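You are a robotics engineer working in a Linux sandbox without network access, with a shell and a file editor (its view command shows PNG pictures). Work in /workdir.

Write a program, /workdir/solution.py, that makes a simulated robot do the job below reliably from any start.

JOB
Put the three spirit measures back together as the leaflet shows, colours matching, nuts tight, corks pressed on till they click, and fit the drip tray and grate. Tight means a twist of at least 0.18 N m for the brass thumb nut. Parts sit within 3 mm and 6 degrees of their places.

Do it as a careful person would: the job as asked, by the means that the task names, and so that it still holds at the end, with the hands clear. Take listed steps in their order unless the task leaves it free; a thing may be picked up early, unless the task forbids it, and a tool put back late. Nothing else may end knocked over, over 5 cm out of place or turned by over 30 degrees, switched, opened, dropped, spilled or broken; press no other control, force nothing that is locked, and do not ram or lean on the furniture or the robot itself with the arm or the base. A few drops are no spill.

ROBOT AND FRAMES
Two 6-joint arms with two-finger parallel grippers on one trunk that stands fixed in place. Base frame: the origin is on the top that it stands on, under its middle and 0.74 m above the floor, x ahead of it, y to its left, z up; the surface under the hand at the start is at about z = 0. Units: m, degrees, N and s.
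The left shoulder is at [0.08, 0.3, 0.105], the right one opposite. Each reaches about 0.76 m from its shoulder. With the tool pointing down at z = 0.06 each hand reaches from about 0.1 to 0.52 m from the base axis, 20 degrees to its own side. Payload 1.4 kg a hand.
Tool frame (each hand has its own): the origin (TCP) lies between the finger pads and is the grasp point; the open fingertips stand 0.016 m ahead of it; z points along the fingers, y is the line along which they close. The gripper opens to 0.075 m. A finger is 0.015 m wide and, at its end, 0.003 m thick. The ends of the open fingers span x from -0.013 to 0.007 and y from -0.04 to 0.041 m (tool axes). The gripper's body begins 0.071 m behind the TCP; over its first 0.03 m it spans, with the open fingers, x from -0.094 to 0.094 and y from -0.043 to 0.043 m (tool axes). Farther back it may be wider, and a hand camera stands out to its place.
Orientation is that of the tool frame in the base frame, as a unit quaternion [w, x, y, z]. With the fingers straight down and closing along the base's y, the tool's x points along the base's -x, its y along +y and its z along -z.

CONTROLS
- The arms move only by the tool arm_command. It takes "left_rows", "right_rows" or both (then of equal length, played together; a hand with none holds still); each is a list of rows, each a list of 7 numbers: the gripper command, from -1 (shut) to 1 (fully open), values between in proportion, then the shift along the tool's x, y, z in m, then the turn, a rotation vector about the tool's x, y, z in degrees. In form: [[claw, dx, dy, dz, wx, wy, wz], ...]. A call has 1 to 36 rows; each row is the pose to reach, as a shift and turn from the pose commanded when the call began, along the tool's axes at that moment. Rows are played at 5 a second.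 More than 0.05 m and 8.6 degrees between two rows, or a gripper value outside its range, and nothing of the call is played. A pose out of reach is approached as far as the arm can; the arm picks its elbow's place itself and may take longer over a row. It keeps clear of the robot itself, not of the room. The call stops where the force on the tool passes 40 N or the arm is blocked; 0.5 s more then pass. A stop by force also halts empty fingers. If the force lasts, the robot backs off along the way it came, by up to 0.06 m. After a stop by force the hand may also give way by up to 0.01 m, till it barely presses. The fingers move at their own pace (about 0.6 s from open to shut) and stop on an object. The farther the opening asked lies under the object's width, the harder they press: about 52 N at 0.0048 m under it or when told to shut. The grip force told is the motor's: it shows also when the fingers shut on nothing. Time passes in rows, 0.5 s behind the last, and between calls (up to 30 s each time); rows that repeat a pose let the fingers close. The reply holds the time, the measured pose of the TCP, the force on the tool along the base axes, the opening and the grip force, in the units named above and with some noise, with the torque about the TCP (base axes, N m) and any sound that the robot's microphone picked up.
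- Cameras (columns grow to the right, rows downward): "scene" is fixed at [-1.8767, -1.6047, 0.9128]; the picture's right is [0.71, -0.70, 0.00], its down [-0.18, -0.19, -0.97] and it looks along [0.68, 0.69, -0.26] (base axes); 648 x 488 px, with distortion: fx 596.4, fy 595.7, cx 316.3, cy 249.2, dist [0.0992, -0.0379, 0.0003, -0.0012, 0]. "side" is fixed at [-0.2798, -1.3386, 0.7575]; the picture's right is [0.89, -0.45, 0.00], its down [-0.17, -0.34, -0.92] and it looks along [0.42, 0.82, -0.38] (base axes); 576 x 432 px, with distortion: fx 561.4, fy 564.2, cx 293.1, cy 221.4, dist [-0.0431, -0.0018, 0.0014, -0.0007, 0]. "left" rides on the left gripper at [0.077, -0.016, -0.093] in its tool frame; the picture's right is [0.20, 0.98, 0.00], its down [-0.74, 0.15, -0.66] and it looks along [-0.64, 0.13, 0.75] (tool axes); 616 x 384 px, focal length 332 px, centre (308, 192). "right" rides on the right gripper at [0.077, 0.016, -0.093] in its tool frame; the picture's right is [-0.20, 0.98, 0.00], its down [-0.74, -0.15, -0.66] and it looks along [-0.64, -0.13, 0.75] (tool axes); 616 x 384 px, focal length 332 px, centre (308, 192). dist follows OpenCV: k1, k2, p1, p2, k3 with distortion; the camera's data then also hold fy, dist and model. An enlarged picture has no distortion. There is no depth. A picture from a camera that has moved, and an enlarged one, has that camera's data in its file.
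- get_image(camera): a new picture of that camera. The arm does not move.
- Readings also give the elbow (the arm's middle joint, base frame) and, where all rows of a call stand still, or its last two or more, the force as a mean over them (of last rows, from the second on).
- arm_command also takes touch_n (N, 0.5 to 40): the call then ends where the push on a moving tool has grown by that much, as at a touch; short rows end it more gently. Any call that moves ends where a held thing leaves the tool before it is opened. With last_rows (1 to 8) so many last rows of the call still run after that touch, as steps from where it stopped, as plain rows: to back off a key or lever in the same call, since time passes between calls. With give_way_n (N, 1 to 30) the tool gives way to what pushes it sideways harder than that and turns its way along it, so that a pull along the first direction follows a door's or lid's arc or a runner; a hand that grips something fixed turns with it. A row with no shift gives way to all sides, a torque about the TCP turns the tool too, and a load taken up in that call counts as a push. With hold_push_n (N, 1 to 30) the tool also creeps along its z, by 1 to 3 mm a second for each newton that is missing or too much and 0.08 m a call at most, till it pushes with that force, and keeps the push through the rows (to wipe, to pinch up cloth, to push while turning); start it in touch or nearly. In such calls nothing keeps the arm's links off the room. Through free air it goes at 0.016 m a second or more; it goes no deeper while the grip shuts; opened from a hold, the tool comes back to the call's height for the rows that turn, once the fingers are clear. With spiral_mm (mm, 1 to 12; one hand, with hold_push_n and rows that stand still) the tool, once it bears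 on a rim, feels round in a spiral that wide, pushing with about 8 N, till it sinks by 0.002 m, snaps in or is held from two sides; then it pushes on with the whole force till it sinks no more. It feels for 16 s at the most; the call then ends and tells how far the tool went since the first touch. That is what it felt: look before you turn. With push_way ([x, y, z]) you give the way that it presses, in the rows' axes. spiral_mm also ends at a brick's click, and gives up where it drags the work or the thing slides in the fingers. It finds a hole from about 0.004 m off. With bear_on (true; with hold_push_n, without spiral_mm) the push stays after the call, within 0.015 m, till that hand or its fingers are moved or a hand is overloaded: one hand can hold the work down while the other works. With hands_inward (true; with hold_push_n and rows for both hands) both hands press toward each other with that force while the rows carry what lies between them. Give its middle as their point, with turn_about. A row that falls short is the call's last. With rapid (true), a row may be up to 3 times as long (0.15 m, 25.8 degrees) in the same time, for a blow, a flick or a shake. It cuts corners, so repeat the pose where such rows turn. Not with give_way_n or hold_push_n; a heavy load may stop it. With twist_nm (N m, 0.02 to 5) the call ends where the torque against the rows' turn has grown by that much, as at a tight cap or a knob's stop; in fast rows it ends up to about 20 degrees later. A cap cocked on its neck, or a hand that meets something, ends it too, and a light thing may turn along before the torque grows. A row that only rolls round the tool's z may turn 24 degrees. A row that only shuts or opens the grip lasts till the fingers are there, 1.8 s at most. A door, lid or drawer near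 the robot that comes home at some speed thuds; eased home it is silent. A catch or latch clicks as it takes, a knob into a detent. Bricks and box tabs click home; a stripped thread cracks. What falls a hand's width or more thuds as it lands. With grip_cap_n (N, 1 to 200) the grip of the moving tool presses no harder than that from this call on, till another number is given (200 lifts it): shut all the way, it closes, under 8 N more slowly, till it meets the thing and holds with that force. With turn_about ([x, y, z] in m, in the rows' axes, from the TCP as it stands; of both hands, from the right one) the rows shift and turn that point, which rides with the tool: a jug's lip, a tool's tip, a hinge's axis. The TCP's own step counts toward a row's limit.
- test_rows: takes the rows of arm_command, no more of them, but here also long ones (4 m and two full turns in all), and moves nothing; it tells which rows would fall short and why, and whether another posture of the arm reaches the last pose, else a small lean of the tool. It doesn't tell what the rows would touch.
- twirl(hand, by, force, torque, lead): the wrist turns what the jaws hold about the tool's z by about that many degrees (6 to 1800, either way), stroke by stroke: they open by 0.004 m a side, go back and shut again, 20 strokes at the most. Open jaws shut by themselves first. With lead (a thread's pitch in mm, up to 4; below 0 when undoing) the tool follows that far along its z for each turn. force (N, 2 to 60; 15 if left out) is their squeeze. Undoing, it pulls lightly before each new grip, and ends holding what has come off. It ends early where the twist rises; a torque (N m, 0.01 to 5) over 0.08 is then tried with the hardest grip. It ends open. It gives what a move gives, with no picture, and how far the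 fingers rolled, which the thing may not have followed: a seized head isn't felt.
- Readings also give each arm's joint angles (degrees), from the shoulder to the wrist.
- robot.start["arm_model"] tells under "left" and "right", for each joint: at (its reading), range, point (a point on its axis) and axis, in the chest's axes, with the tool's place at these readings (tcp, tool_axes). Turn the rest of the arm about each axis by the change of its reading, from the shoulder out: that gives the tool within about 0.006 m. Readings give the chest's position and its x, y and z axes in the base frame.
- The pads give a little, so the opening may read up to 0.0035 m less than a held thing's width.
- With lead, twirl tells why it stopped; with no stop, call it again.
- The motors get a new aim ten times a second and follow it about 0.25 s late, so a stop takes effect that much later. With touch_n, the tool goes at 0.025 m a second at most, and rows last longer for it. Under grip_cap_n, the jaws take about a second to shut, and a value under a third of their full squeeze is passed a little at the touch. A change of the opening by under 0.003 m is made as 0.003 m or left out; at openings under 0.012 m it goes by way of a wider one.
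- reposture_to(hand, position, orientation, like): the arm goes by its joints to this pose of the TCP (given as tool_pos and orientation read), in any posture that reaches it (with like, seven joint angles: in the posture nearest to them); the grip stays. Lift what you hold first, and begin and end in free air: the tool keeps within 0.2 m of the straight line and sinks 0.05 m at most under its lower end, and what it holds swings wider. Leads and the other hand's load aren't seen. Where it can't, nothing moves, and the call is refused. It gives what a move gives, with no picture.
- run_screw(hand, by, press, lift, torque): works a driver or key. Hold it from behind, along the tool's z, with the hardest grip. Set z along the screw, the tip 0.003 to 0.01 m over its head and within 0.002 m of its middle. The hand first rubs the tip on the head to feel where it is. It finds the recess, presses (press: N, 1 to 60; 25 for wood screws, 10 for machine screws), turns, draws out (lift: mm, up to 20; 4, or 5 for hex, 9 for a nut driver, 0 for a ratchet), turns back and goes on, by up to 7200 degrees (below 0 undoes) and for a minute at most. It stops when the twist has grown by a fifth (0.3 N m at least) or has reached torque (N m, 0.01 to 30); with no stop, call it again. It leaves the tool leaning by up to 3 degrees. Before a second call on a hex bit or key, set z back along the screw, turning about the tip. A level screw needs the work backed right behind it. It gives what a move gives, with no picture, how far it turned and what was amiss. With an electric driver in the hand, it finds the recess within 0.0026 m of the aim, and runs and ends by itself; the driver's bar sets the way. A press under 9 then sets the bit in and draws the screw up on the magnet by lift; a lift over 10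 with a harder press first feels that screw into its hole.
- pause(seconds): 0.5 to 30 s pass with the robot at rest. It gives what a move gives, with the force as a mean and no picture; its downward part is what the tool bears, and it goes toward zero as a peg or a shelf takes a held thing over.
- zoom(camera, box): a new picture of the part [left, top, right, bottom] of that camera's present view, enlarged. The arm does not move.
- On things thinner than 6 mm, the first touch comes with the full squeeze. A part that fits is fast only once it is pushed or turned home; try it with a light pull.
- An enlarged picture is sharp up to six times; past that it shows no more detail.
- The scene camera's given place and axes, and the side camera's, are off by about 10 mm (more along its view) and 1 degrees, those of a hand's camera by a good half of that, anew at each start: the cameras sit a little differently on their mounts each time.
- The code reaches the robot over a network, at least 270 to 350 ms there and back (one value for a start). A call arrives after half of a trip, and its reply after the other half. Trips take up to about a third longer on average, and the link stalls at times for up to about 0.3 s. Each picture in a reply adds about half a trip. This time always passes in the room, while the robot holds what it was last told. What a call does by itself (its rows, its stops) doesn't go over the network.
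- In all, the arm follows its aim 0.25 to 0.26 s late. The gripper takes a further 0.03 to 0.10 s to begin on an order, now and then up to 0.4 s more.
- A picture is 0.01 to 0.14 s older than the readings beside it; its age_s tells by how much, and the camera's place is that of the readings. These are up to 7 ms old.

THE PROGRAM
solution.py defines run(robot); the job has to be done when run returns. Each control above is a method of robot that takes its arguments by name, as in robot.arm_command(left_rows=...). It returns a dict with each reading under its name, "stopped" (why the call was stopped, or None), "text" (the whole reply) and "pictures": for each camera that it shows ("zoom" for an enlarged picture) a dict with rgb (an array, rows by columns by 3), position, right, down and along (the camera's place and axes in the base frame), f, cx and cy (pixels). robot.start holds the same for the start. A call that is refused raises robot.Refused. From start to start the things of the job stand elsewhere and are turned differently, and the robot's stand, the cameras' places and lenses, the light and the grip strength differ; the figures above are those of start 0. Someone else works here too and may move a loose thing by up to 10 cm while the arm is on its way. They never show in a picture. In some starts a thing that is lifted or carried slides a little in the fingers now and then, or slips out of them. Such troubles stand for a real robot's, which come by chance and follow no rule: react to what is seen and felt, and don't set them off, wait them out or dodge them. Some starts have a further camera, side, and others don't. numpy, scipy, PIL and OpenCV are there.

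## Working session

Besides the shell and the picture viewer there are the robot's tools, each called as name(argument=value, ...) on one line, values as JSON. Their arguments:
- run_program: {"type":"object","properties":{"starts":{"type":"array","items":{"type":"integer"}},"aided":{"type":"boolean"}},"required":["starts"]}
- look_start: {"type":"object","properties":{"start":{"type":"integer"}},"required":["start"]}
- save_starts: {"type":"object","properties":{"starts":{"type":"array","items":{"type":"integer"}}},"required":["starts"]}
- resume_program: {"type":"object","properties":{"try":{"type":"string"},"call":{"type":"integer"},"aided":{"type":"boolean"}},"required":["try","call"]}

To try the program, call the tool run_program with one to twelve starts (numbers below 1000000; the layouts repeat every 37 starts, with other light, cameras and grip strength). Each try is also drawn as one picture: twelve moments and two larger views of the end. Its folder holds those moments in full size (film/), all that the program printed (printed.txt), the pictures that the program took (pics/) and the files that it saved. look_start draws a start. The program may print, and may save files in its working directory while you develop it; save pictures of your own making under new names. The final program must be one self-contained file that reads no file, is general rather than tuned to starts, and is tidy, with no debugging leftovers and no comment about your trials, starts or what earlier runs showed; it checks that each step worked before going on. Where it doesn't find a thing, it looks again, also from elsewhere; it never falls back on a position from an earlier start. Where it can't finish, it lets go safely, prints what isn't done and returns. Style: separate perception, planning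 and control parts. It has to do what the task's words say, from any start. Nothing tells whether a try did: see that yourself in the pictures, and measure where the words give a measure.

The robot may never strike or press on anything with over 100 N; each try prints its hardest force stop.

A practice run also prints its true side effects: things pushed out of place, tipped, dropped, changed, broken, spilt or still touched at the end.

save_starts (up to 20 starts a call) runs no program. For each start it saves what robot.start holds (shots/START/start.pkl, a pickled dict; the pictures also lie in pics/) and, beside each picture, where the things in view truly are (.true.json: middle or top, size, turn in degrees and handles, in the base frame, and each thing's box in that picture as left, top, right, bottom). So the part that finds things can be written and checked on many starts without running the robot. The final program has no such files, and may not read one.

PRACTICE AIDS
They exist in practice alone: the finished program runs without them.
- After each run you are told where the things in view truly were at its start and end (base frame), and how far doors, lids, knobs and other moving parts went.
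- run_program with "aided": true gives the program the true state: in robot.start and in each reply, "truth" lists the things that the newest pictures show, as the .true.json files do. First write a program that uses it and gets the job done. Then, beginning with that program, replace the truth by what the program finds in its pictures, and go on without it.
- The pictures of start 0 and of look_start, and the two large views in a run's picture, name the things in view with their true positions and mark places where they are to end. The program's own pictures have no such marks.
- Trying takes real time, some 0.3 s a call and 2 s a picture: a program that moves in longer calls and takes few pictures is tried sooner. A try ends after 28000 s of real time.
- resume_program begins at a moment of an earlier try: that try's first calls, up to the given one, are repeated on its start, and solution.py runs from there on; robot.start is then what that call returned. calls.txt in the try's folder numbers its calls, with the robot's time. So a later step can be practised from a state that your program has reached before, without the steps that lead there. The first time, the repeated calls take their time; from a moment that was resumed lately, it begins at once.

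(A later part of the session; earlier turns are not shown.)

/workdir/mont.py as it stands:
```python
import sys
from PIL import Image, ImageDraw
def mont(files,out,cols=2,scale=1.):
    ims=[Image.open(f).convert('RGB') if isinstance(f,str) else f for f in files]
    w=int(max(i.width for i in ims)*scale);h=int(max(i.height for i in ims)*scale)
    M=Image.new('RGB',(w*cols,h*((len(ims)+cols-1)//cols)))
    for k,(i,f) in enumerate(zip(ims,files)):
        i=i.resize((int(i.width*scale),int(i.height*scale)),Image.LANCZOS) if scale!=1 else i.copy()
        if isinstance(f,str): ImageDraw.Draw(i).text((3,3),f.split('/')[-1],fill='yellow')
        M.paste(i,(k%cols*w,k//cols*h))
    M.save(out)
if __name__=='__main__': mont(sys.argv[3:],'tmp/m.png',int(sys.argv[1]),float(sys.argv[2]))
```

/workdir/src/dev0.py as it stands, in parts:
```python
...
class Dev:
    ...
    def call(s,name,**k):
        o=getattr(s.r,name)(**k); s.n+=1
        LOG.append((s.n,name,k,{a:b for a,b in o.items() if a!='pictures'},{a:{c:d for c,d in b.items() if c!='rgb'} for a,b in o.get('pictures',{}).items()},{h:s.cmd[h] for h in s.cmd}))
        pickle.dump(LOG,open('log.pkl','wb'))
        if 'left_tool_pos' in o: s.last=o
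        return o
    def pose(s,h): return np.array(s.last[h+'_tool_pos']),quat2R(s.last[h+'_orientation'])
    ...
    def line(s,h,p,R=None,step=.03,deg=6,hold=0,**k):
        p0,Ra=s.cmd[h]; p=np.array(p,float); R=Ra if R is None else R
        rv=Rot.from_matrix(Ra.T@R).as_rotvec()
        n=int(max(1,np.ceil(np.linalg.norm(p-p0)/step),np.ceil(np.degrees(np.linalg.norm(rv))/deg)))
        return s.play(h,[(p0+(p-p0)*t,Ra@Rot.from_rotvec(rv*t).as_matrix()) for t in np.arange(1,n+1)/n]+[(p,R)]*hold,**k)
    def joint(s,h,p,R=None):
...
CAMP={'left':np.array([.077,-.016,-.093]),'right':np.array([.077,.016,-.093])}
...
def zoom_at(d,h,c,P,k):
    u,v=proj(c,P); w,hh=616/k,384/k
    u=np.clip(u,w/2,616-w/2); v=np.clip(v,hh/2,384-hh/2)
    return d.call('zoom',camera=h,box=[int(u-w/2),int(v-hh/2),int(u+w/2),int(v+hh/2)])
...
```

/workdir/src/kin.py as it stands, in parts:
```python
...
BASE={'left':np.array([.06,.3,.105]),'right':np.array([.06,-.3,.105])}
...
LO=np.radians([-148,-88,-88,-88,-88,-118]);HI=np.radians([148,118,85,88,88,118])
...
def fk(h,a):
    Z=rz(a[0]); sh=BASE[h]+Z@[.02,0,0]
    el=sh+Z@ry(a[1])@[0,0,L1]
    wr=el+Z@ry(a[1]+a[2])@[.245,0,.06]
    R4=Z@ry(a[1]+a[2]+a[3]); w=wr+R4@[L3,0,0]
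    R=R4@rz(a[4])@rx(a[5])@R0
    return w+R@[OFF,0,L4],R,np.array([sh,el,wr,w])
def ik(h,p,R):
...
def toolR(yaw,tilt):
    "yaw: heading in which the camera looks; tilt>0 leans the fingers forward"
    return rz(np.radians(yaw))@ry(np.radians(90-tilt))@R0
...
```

View /workdir/tmp/m1.png

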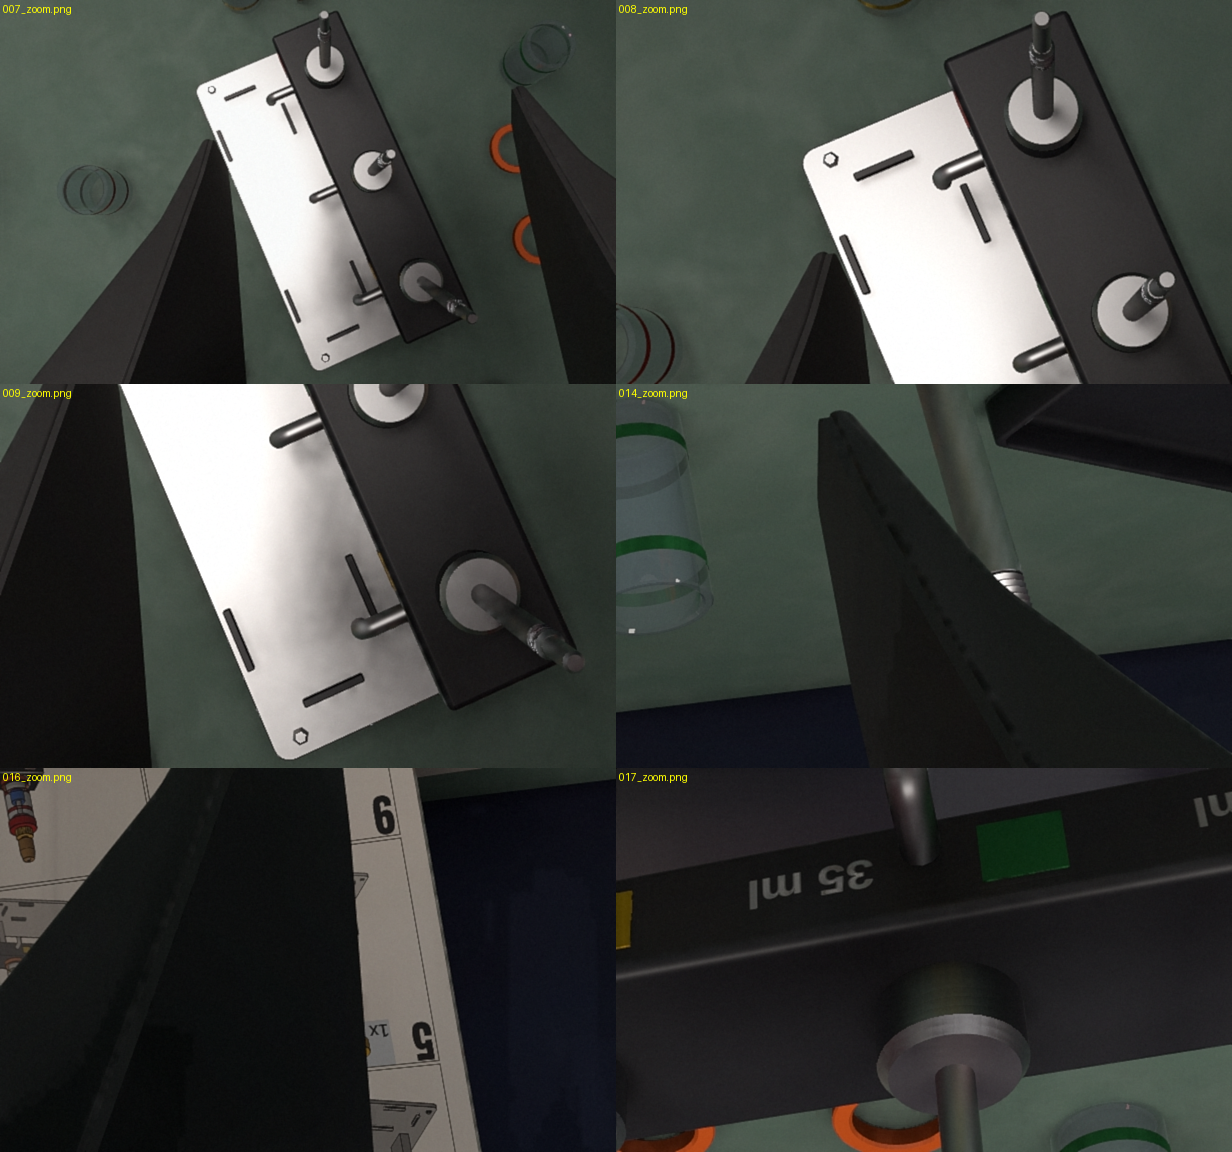

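View /workdir/tmp/m.png

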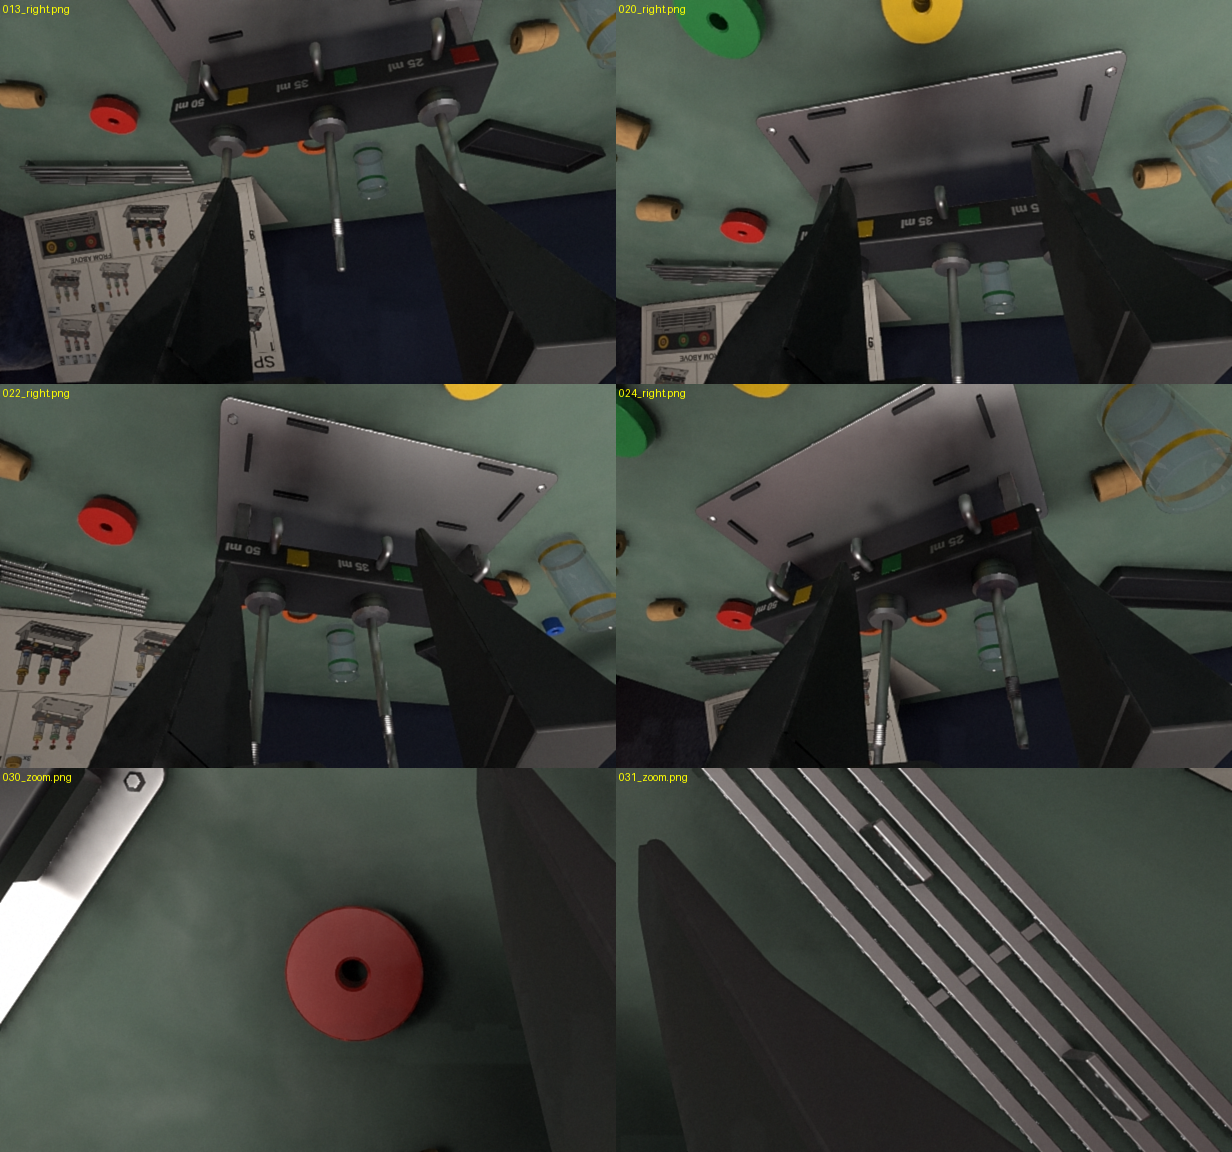

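```bash
cd /workdir; cat > tmp/ba.py <<'E'
import json,numpy as np,pickle
from scipy.optimize import least_squares
from scipy.spatial.transform import Rotation as Rot
np.set_printoptions(precision=4,suppress=True,linewidth=170)
r5='runs/005_start0/pics/';r4='runs/004_start0/pics/'
obs={r5+'007_zoom':dict(sr=(324,64),sg=(373,170),sy=(421,282),pr=(324,16),pg=(391,155),py=(472,318),bP=(212,90),bM=(325,358),eP=(240,92),fP=(225,146),rP=(290,119),fM=(292,306),eM=(343,333),cfP=(273,37),cbP=(337,11),cfM=(408,343)),
r4+'006_right':dict(sr=(296,130),sg=(326,196),sy=(356,267),pr=(295,100),pg=(338,187),py=(388,289),bP=(226,147),bM=(297,315),RH=(405,352)),
r4+'008_right':dict(sr=(91,105),sg=(155,139),bP=(72,172),YH=(110,258),RH=(331,215),O1=(245,82),O2=(290,116),pr=(23,68)),
r5+'013_right':dict(sr=(440,112),sg=(327,128),sy=(226,142),pg=(341,269),tr=(465,54),tg=(345,76),ty=(238,96),rM=(226,37),cfM=(170,116),cbM=(202,156),cbP=(479,112),cfP=(497,61),RH=(113,120)),
r5+'020_right':dict(bP=(495,71),bM=(156,130),fP=(418,76),fM=(210,113),eP=(470,102),eM=(183,148),rP=(414,142),rM=(240,167),tg=(353,216),sg=(335,264),RH=(127,231),YH=(306,5),GH=(101,21)),
r5+'022_right':dict(bM=(232,35),bP=(541,105),fM=(307,41),fP=(495,84),eM=(248,68),eP=(511,123),rM=(291,111),rP=(451,141),ty=(297,173),tg=(401,189),tr=(495,204),sy=(264,216),sg=(371,230),RH=(106,143)),
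r5+'024_right':dict(bM=(96,134),fM=(129,106),fP=(297,17),eM=(126,147),eP=(370,31),rM=(185,155),rP=(335,91),ty=(186,211),tg=(275,179),tr=(388,139),sg=(270,229),sr=(381,197),pr=(407,361)),
r4+'016_right':dict(sy=(156,28),sg=(262,36),sr=(358,38),py=(154,183),pg=(272,154),pr=(373,136),O1=(231,54))}
known=dict(RH=[.365,-.374,.02],YH=[.18,-.139,.02],GH=[.166,-.251,.02],O1=[.479,-.179,.008],O2=[.464,-.259,.008])
P0=dict(sp=.08,zs=.075,zr=.17,zg=.18,zy=.2,bx=-.1,by=.13,bz=.006,ex=-.07,ey=.11,fx=-.1,fy=.08,rx=-.04,ry=.08,rz=.006,cx=.025,cy=.125,cz=.06,ty=.018,tz=.05,X=.35,Y=-.14,yaw=0.)
def pts(p):
    d=dict(sr=[0,p['sp'],p['zs']],sg=[0,0,p['zs']],sy=[0,-p['sp'],p['zs']],pr=[0,p['sp'],p['zr']],pg=[0,0,p['zg']],py=[0,-p['sp'],p['zy']],
      tr=[-p['cx'],p['sp']+p['ty'],p['tz']],tg=[-p['cx'],p['ty'],p['tz']],ty=[-p['cx'],-p['sp']+p['ty'],p['tz']])
    for n,s in(('P',1),('M',-1)):
        d['b'+n]=[p['bx'],s*p['by'],p['bz']]
        for k in'efr': d[k+n]=[p[k+'x'],s*p[k+'y'],p['rz']]
        d['cf'+n]=[-p['cx'],s*p['cy'],p['cz']];d['cb'+n]=[p['cx'],s*p['cy'],p['cz']]
    R=Rot.from_euler('z',p['yaw']).as_matrix()
    d={k:R@v+[p['X'],p['Y'],0] for k,v in d.items()};d.update({k:np.array(v) for k,v in known.items()});return d
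cams={k:json.load(open(k+'.json')) for k in obs}
def camof(c,x):
    R=np.array([c['right'],c['down'],c['along']]).T
    return np.array(c['position'])+x[:3],Rot.from_rotvec(x[3:]).as_matrix()@R
def res(x):
    p=dict(zip(P0,x));d=pts(p);out=[]
    for i,(k,o) in enumerate(obs.items()):
        y=x[len(P0)+6*i:][:6];c=cams[k];C,R=camof(c,y)
        for n,uv in o.items():
            v=R.T@(d[n]-C);out+=[c['cx']+c['f']*v[0]/v[2]-uv[0],c['cy']+c['f']*v[1]/v[2]-uv[1]]
        out+=list(y[:3]/.02)+list(y[3:]/.1)
    return np.array(out)
r=least_squares(res,np.r_[list(P0.values()),np.zeros(6*len(obs))],loss='soft_l1',x_scale=.01)
print({k:round(float(v),4) for k,v in zip(P0,r.x)},np.sqrt(np.mean(r.fun**2)))
out={}
for i,k in enumerate(obs):
    y=r.x[len(P0)+6*i:][:6];print(k,y[:3]*1000,np.degrees(y[3:]));out[k]=camof(cams[k],y)
pickle.dump((dict(zip(P0,r.x)),out),open('tmp/ba.pkl','wb'))
E
python3 tmp/ba.py
```

```text
{'sp': 0.0855, 'zs': 0.0894, 'zr': 0.1868, 'zg': 0.2015, 'zy': 0.2201, 'bx': -0.0913, 'by': 0.1257, 'bz': 0.0057, 'ex': -0.0698, 'ey': 0.113, 'fx': -0.0995, 'fy': 0.0749, 'rx': -0.0386, 'ry': 0.0746, 'rz': 0.0075, 'cx': 0.0266, 'cy': 0.1231, 'cz': 0.0762, 'ty': 0.0189, 'tz': 0.0646, 'X': 0.3444, 'Y': -0.15, 'yaw': 0.0054} 0.6711175851296673
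runs/005_start0/pics/007_zoom [-1.0096  8.6077 -5.2813] [-1.2119  1.6213 -0.599 ]
runs/004_start0/pics/006_right [-3.3818  7.3585 -4.5678] [-1.141   1.1997 -0.599 ]
runs/004_start0/pics/008_right [ 4.3282  8.075  -3.8483] [ 0.798   1.8652 -0.643 ]
runs/005_start0/pics/013_right [ 0.0636 -8.5763 -2.5251] [-2.0053  1.2174  0.3741]
runs/005_start0/pics/020_right [-2.608  -7.7784 -5.423 ] [-2.2441 -0.2405 -0.047 ]
runs/005_start0/pics/022_right [ 2.0274 -6.6744  1.8729] [-1.7735  1.9595  0.067 ]
runs/005_start0/pics/024_right [-0.0479 -7.1638 -4.3279] [-2.0859  0.7698  0.1114]
runs/004_start0/pics/016_right [ -2.3293 -11.6685  -8.3221] [-1.5024 -0.0921 -0.1735]
```

```bash
cd /workdir
python3 mont.py 5 0.5 $(for s in $(seq 0 19); do echo shots/$s/pics/000_right.png; done); cp tmp/m.png tmp/m1.png
cat > src/e1.py <<'E'
def run(robot):
    d=Dev(robot)
    for h,s in(('right',-1),('left',1)):
        p=d.pose(h)[0]
        d.line(h,[p[0],p[1],.14]); d.line(h,[p[0],p[1],.2],toolR(0,20)); d.line(h,[.37,s*.33,.3],toolR(0,40))
    d.joint('right',np.radians([50,-20,-10,30,0,0]))
    print(d.pose('right'))
    for aR in ([50,-20,-10,30,-50,0],[50,-20,-10,30,-50,90],[50,-20,-10,30,40,0]):
        d.joint('right',np.radians(aR)); P,R=d.pose('right'); T=P-R[:,2]*.07
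        best=None
        rng=np.random.default_rng(0)
        for i in range(20000):
            a=rng.uniform(LO+.1,HI-.1); p,Rl,J=fk('left',a); c=p+Rl@CAMP['left']; al=Rl@[-.55,.13,.82]; v=T-c; n=np.linalg.norm(v)
            if p[2]>.3 and c[2]>.3 and J[2][2]>.3 and .33<n<.45 and abs(a[0])<1.5 and a[1]>-.9 and p[1]>.15:
                al=Rl@np.array([-.83,.15,.54]); al=Rl@np.array([-.40,.08,.91])
                sc=np.arccos(min(1,v@al/n))+.3*np.arccos(abs(v[1])/n)
                if best is None or sc<best[0]: best=(sc,a)
        d.joint('left',best[1]); c=d.call('get_image',camera='left')['pictures']['left']; zoom_at(d,'left',c,T,2)
E
cat src/kin.py src/dev0.py src/e1.py > solution.py
```

```text
(no output)
```

View /workdir/tmp/m1.png

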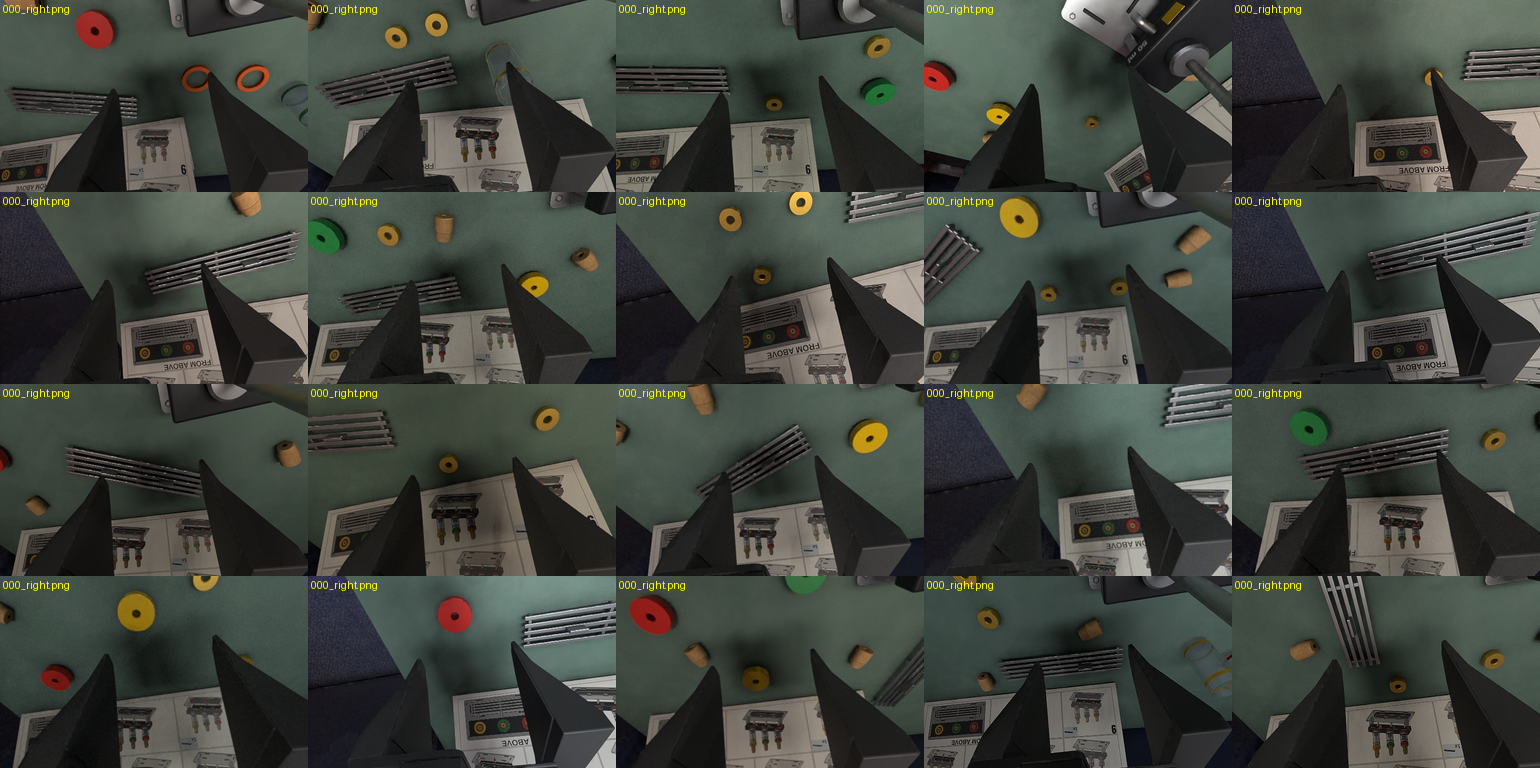

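run_program(starts=[0,5], aided=true)

```text
start 0: the program ran to its end; ended at 36 s after 19 calls; force stops 0; side effects: none; picture: runs/006_start0/film.png
truly, at the start (base frame, m): orange seal ring middle [0.464, -0.259, 0.004], turned 13.0 degrees; blue float middle [0.318, 0.267, 0.009], turned 101.0 degrees; red-banded sight tube middle [0.137, -0.072, 0.028], turned 174.0 degrees; red measure head middle [0.365, -0.374, 0.01], turned -139.0 degrees; orange seal ring middle [0.479, -0.179, 0.004], turned 2.0 degrees; blue float middle [0.245, 0.231, 0.009], turned 172.0 degrees; green-banded sight tube middle [0.517, -0.114, 0.035], turned 93.0 degrees; green measure head middle [0.166, -0.251, 0.01], turned -82.0 degrees; orange seal ring middle [0.247, 0.303, 0.004], turned 6.0 degrees; blue float middle [0.435, 0.158, 0.009], turned 101.0 degrees; yellow-banded sight tube middle [0.312, 0.049, 0.045], turned 178.0 degrees; yellow measure head middle [0.18, -0.139, 0.01], turned -108.0 degrees; black drip tray middle [0.569, 0.113, 0.009], turned 59.0 degrees; steel drip grate middle [0.473, -0.464, 0.013], turned -106.0 degrees; brass thumb nut middle [0.159, -0.384, 0.006], turned -69.0 degrees; bottle cork middle [0.365, 0.036, 0.012], turned 90.0 degrees
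truly, at the end (base frame, m): orange seal ring middle [0.464, -0.259, 0.004], turned 13.0 degrees; blue float middle [0.318, 0.267, 0.009], turned 101.0 degrees; red-banded sight tube middle [0.137, -0.072, 0.028], turned 174.0 degrees; red measure head middle [0.365, -0.374, 0.01], turned -139.0 degrees; orange seal ring middle [0.479, -0.179, 0.004], turned 2.0 degrees; blue float middle [0.245, 0.231, 0.009], turned 172.0 degrees; green-banded sight tube middle [0.517, -0.114, 0.035], turned 93.0 degrees; green measure head middle [0.166, -0.251, 0.01], turned -82.0 degrees; orange seal ring middle [0.247, 0.303, 0.004], turned 6.0 degrees; blue float middle [0.435, 0.158, 0.009], turned 101.0 degrees; yellow-banded sight tube middle [0.312, 0.049, 0.045], turned 178.0 degrees; yellow measure head middle [0.18, -0.139, 0.01], turned -108.0 degrees; black drip tray middle [0.569, 0.113, 0.009], turned 59.0 degrees; steel drip grate middle [0.473, -0.464, 0.013], turned -106.0 degrees; brass thumb nut middle [0.159, -0.384, 0.006], turned -69.0 degrees; bottle cork middle [0.365, 0.036, 0.012], turned 90.0 degrees
(array([ 0.2878, -0.0324,  0.4853]), array([[-0.002 , -0.767 ,  0.6416],
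       [-0.0025,  0.6416,  0.767 ],
       [-1.    , -0.0001, -0.0032]]))

start 5: the program ran to its end; ended at 35 s after 19 calls; force stops 0; side effects: none; picture: runs/006_start5/film.png
truly, at the start (base frame, m): orange seal ring middle [0.244, 0.586, 0.004], turned 66.0 degrees; blue float middle [0.455, 0.119, 0.009], turned 86.0 degrees; red-banded sight tube middle [0.393, 0.388, 0.028], turned -110.0 degrees; red measure head middle [0.118, -0.067, 0.01], turned -33.0 degrees; orange seal ring middle [0.174, 0.134, 0.004], turned 119.0 degrees; green-banded sight tube middle [0.618, 0.185, 0.035], turned 14.0 degrees; green measure head middle [0.262, -0.022, 0.01], turned -26.0 degrees; orange seal ring middle [0.21, 0.502, 0.004], turned -144.0 degrees; blue float middle [0.587, 0.284, 0.009], turned -65.0 degrees; yellow-banded sight tube middle [0.334, 0.532, 0.045], turned 2.0 degrees; yellow measure head middle [0.226, -0.096, 0.01], turned 135.0 degrees; black drip tray middle [0.619, 0.447, 0.009], turned 138.0 degrees; steel drip grate middle [0.467, -0.213, 0.013], turned -85.0 degrees; brass thumb nut middle [0.397, 0.017, 0.006], turned 147.0 degrees; bottle cork middle [0.077, 0.092, 0.012], turned -122.0 degrees; brass thumb nut middle [0.218, -0.187, 0.006], turned 113.0 degrees
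truly, at the end (base frame, m): orange seal ring middle [0.244, 0.586, 0.004], turned 66.0 degrees; red-banded sight tube middle [0.393, 0.388, 0.028], turned -110.0 degrees; red measure head middle [0.118, -0.067, 0.01], turned -33.0 degrees; orange seal ring middle [0.174, 0.134, 0.004], turned 119.0 degrees; green-banded sight tube middle [0.618, 0.185, 0.035], turned 14.0 degrees; green measure head middle [0.262, -0.022, 0.01], turned -26.0 degrees; orange seal ring middle [0.21, 0.502, 0.004], turned -144.0 degrees; yellow-banded sight tube middle [0.334, 0.532, 0.045], turned 2.0 degrees; yellow measure head middle [0.226, -0.096, 0.01], turned 135.0 degrees; black drip tray middle [0.619, 0.447, 0.009], turned 138.0 degrees; steel drip grate middle [0.467, -0.213, 0.013], turned -85.0 degrees; brass thumb nut middle [0.397, 0.017, 0.006], turned 147.0 degrees; bottle cork middle [0.077, 0.092, 0.012], turned -122.0 degrees; brass thumb nut middle [0.218, -0.187, 0.006], turned 113.0 degrees; bottle cork middle [0.307, -0.129, 0.012], turned -105.0 degrees; brass thumb nut middle [0.345, -0.057, 0.006], turned -58.0 degrees
(array([ 0.284 , -0.03  ,  0.4828]), array([[-0.0033, -0.7678,  0.6407],
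       [-0.0062,  0.6407,  0.7678],
       [-1.    , -0.0014, -0.0069]]))
```

```bash
cd /workdir; ls -ld --time-style=full-iso runs/*/ | tail -3; python3 mont.py 3 1 runs/*6_start0/pics/*zoom.png runs/*7_start5/pics/*zoom.png
```

```text
drwxr-xr-x 4 agent agent 4096 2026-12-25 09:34:42.477037454 +0000 runs/005_start0/
drwxr-xr-x 4 agent agent 4096 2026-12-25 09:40:19.833049784 +0000 runs/006_start0/
drwxr-xr-x 4 agent agent 4096 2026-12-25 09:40:19.881049786 +0000 runs/006_start5/Traceback (most recent call last):
  File "/workdir/mont.py", line 12, in <module>
    if __name__=='__main__': mont(sys.argv[3:],'tmp/m.png',int(sys.argv[1]),float(sys.argv[2]))
                             ~~~~^^^^^^^^^^^^^^^^^^^^^^^^^^^^^^^^^^^^^^^^^^^^^^^^^^^^^^^^^^^^^^
  File "/workdir/mont.py", line 4, in mont
    ims=[Image.open(f).convert('RGB') if isinstance(f,str) else f for f in files]
         ~~~~~~~~~~^^^
    fp = builtins.open(filename, "rb")
FileNotFoundError: [Errno 2] No such file or directory: 'runs/*7_start5/pics/*zoom.png'
```

```bash
cd /workdir; python3 mont.py 3 1 runs/006_start0/pics/*zoom.png runs/006_start5/pics/*left.png; ls runs/006_start5/pics/*left.png; ls -l --time-style=full-iso runs/006_start*/pics/*zoom.png runs/006_start*/log.pkl| cut -c30-
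```

```text
runs/006_start5/pics/000_left.png
runs/006_start5/pics/013_left.png
runs/006_start5/pics/018_left.png
runs/006_start5/pics/023_left.png
43 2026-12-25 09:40:10.280816635 +0000 runs/006_start0/log.pkl
60 1970-01-01 00:00:00.000000000 +0000 runs/006_start0/pics/014_zoom.png
75 1970-01-01 00:00:00.000000000 +0000 runs/006_start0/pics/019_zoom.png
23 1970-01-01 00:00:00.000000000 +0000 runs/006_start0/pics/024_zoom.png
75 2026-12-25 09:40:10.224286988 +0000 runs/006_start5/log.pkl
30 1970-01-01 00:00:00.000000000 +0000 runs/006_start5/pics/014_zoom.png
42 1970-01-01 00:00:00.000000000 +0000 runs/006_start5/pics/019_zoom.png
65 1970-01-01 00:00:00.000000000 +0000 runs/006_start5/pics/024_zoom.png
```

View /workdir/tmp/m.png

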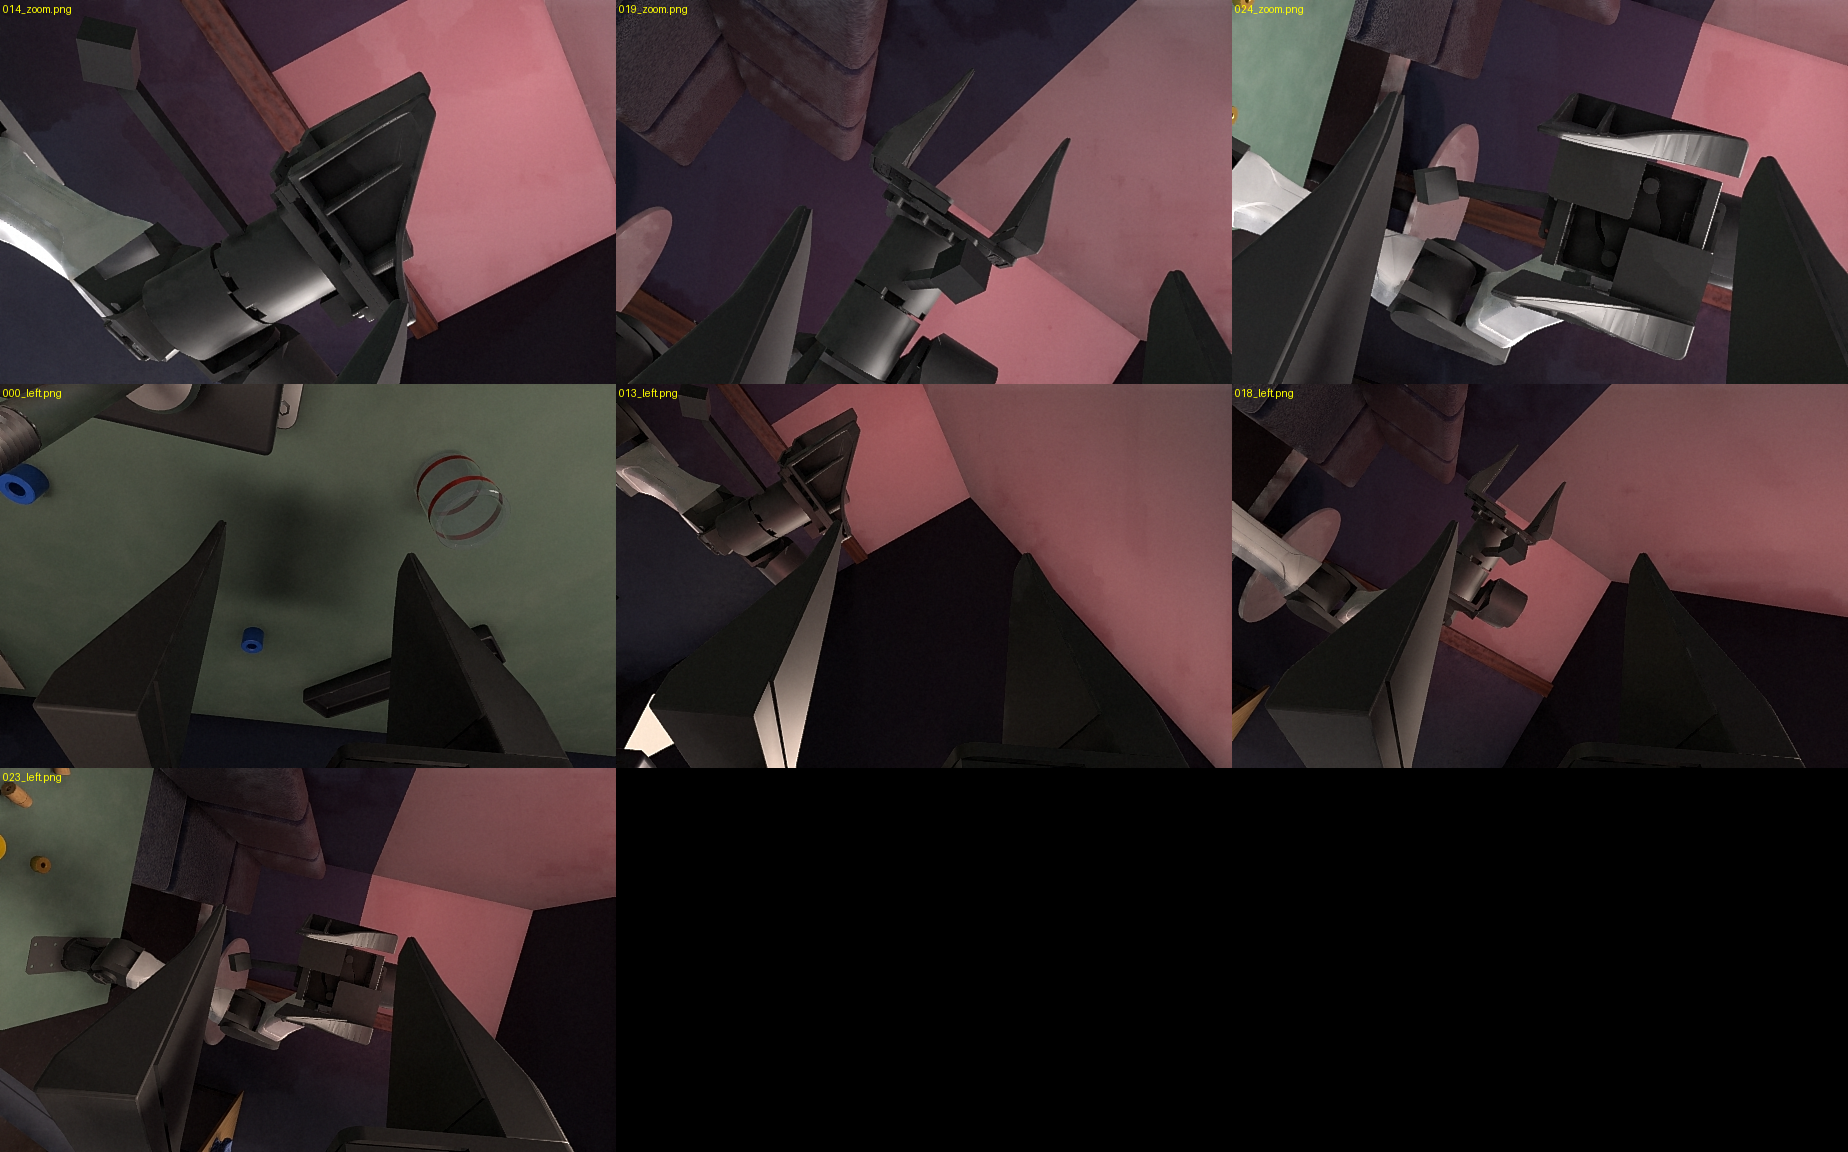

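```bash
cd /workdir; cat > tmp/cover.py <<'E'
import sys;sys.path.insert(0,'src')
from kin import *
np.set_printoptions(precision=2,suppress=True,linewidth=170)
cp=np.array([.077,.016,-.093]);CR=np.array([[-.2,.98,0],[-.74,-.15,-.66],[-.64,-.13,.75]]).T
X,Y=np.meshgrid(np.arange(-.2,.76,.03),np.arange(-.72,.2,.03));G=np.c_[X.ravel(),Y.ravel(),0*X.ravel()]
r=np.hypot(G[:,0]-.06,G[:,1]+.3);G=G[(r<.7)&(r>.1)]
def cover(a):
    p,R,J=fk('right',a);c=p+R@cp;v=(G-c)@(R@CR);u=308+332*v[:,0]/v[:,2];w=192+332*v[:,1]/v[:,2]
    ok=(v[:,2]>0)&(u>15)&(u<600)&(w>15)&(w<370)&~(np.abs(u-335)<(w-140)*.75)&(np.linalg.norm(G-c,axis=1)<.65)
    return ok,p,c,J
for name,b in dict(A=[-14,-5,84,43,110],B=[-14,-5,84,-43,-110],C=[10,-22,84,35,100],D=[10,-22,84,-35,-100],E=[-25,5,84,30,100],F=[-25,5,84,-30,-100]).items():
    ok,p,c,J=cover(np.radians([0]+b));print(name,p,c,ok.sum(),len(G))
def show(S):
    n=sum(cover(np.radians(a))[0].astype(int) for a in S)
    for x in np.unique(G[:,0])[::-1][::2]:
        print(f'{x:5.2f}',''.join((str(n[(abs(G[:,0]-x)<1e-6)&(abs(G[:,1]-y)<1e-6)][0]) if ((abs(G[:,0]-x)<1e-6)&(abs(G[:,1]-y)<1e-6)).any() else ' ') for y in np.unique(G[:,1])[::-1]))
    for a in S: print(a,cover(np.radians(a))[1:3])
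show([[a,-5,-14,84,40,105] for a in(10,-20,-50,-85,-120)]+[[a,-25,5,84,30,100] for a in(35,)])
show([[a,-5,-14,84,40,105] for a in(15,-15,-45,-75,-110)]+[[a,-40,15,84,-20,-80] for a in(130,)])
E
python3 tmp/cover.py
```

```text
A [ 0.31 -0.16  0.35] [ 0.3  -0.17  0.47] 348 911
B [ 0.31 -0.44  0.35] [ 0.27 -0.44  0.47] 244 911
C [ 0.42 -0.17  0.3 ] [ 0.41 -0.16  0.42] 244 911
D [ 0.42 -0.43  0.3 ] [ 0.38 -0.44  0.42] 184 911
E [ 0.27 -0.18  0.31] [ 0.25 -0.16  0.43] 242 911
F [ 0.27 -0.42  0.31] [ 0.22 -0.44  0.42] 202 911
 0.73           1122211111111        
 0.67      11111122222222112222211   
 0.61   11112223333222233322222222111
 0.55 0222222233334333233322222222211
 0.49 1222223344442221222222222222221
 0.43 1222233333322221222222111333222
 0.37 1223333332222223222221122222332
 0.31 1233333323322223222222222222222
 0.25 1223333322333223322322222221112
 0.19 1122233333344343433222222111111
 0.13 11122222333344     222111111111
 0.07 1111222222233       11111111111
 0.01 00012222222223     000000000000
-0.05 0000011111111110000000000000000
-0.11 0000000000000000000000000000000
-0.17 0000000000000000000000000000001
[10, -5, -14, 84, 40, 105] (array([ 0.32, -0.11,  0.35]), array([ 0.31, -0.12,  0.47]))
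[-20, -5, -14, 84, 40, 105] (array([ 0.38, -0.27,  0.35]), array([ 0.36, -0.27,  0.47]))
[-50, -5, -14, 84, 40, 105] (array([ 0.36, -0.43,  0.35]), array([ 0.34, -0.43,  0.47]))
[-85, -5, -14, 84, 40, 105] (array([ 0.22, -0.58,  0.35]), array([ 0.22, -0.56,  0.47]))
[-120, -5, -14, 84, 40, 105] (array([ 0.03, -0.62,  0.35]), array([ 0.04, -0.61,  0.47]))
[35, -25, 5, 84, 30, 100] (array([ 0.16, -0.08,  0.31]), array([ 0.13, -0.08,  0.43]))
 0.73           2221111111112        
 0.67      11112222222221222222111   
 0.61   11111122222223332222222221111
 0.55 1111111222223333333333333333222
 0.49 1111112233322122222222233222222
 0.43 1111223322222222222221222333222
 0.37 1112222222222232222222222222233
 0.31 1122222233222232222322222211122
 0.25 1222222223332333233222221111112
 0.19 1112222222233433433222211111111
 0.13 11111112222234     221111111111
 0.07 1111111111233       11111000000
 0.01 11111222222223     000000000000
-0.05 1111111111111111000000000000000
-0.11 1111111111111111110000000000000
-0.17 1111110001111111111000000000000
[15, -5, -14, 84, 40, 105] (array([ 0.31, -0.09,  0.35]), array([ 0.29, -0.1 ,  0.47]))
[-15, -5, -14, 84, 40, 105] (array([ 0.38, -0.24,  0.35]), array([ 0.36, -0.24,  0.47]))
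[-45, -5, -14, 84, 40, 105] (array([ 0.37, -0.41,  0.35]), array([ 0.35, -0.4 ,  0.47]))
[-75, -5, -14, 84, 40, 105] (array([ 0.27, -0.55,  0.35]), array([ 0.26, -0.53,  0.47]))
[-110, -5, -14, 84, 40, 105] (array([ 0.09, -0.62,  0.35]), array([ 0.09, -0.6 ,  0.47]))
[130, -40, 15, 84, -20, -80] (array([ 0.04, -0.12,  0.28]), array([ 0.12, -0.16,  0.36]))
```

```bash
cd /workdir; cat >> src/dev0.py <<'E'
def jpath(h,a0,a1,n): return [fk(h,a0+(a1-a0)*t)[:2] for t in np.arange(0,n+1)/n]
def okpath(ps): return all(np.linalg.norm(a[0]-b[0])<.045 and Rot.from_matrix(a[1].T@b[1]).magnitude()<np.radians(8) for a,b in zip(ps,ps[1:]))
def play2(d,P):
    k={}
    for h,poses in P.items():
        pc,Rc=d.cmd[h]
        k[h+'_rows']=[[float(x) for x in [d.grip[h],*(Rc.T@(p-pc)),*np.degrees(Rot.from_matrix(Rc.T@R).as_rotvec())]] for p,R in poses]
        d.cmd[h]=poses[-1]
    o=d.call('arm_command',**k)
    if o['stopped']: print('STOP',d.n,o['stopped'])
def joint2(d,A):
    n=2
    while not all(okpath(jpath(h,ik(h,*d.cmd[h]),a,n)) for h,a in A.items()): n+=1
    P={h:jpath(h,ik(h,*d.cmd[h]),a,n)[1:] for h,a in A.items()}
    for i in range(0,n,36): play2(d,{h:P[h][i:i+36] for h in P})
def mir(h,a): return np.radians(a)*([1]*6 if h=='right' else [-1,1,1,1,-1,-1])
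def rise(d):
    P={}
    for h in BASE:
        p=d.pose(h)[0]
        P[h]=[(np.array([p[0]+.0006*t,p[1],max(z,p[2])]),toolR(0,t)) for z,t in((.135,1),(.16,6),(.185,11),(.21,16),(.235,22),(.26,28),(.285,34),(.31,40))]
    play2(d,P)
E
cat > src/e1.py <<'E'
def run(robot):
    d=Dev(robot); rise(d)
    S=[[a,-5,-14,84,40,105] for a in(15,-15,-45,-75,-110)]
    joint2(d,{h:mir(h,S[2]) for h in BASE})
    for h in BASE: d.call('get_image',camera=h); d.call('zoom',camera=h,box=[190,110,460,278]); d.grip[h]=-1
    for i in range(5):
        joint2(d,{'right':mir('right',S[i]),'left':mir('left',S[4-i])})
        for h in BASE: d.call('get_image',camera=h)
    B=[125,-40,12,84,-20,-80]
    joint2(d,{'right':mir('right',S[2]),'left':mir('left',S[2])})
    for h in BASE: d.call('zoom',camera=h,box=[190,110,460,278])
    joint2(d,{h:mir(h,[20,-40,5,84,0,0]) for h in BASE})
    joint2(d,{h:mir(h,B) for h in BASE})
    for h in BASE: d.call('get_image',camera=h)
E
cat src/kin.py src/dev0.py src/e1.py > solution.py
```

```text
(no output)
```

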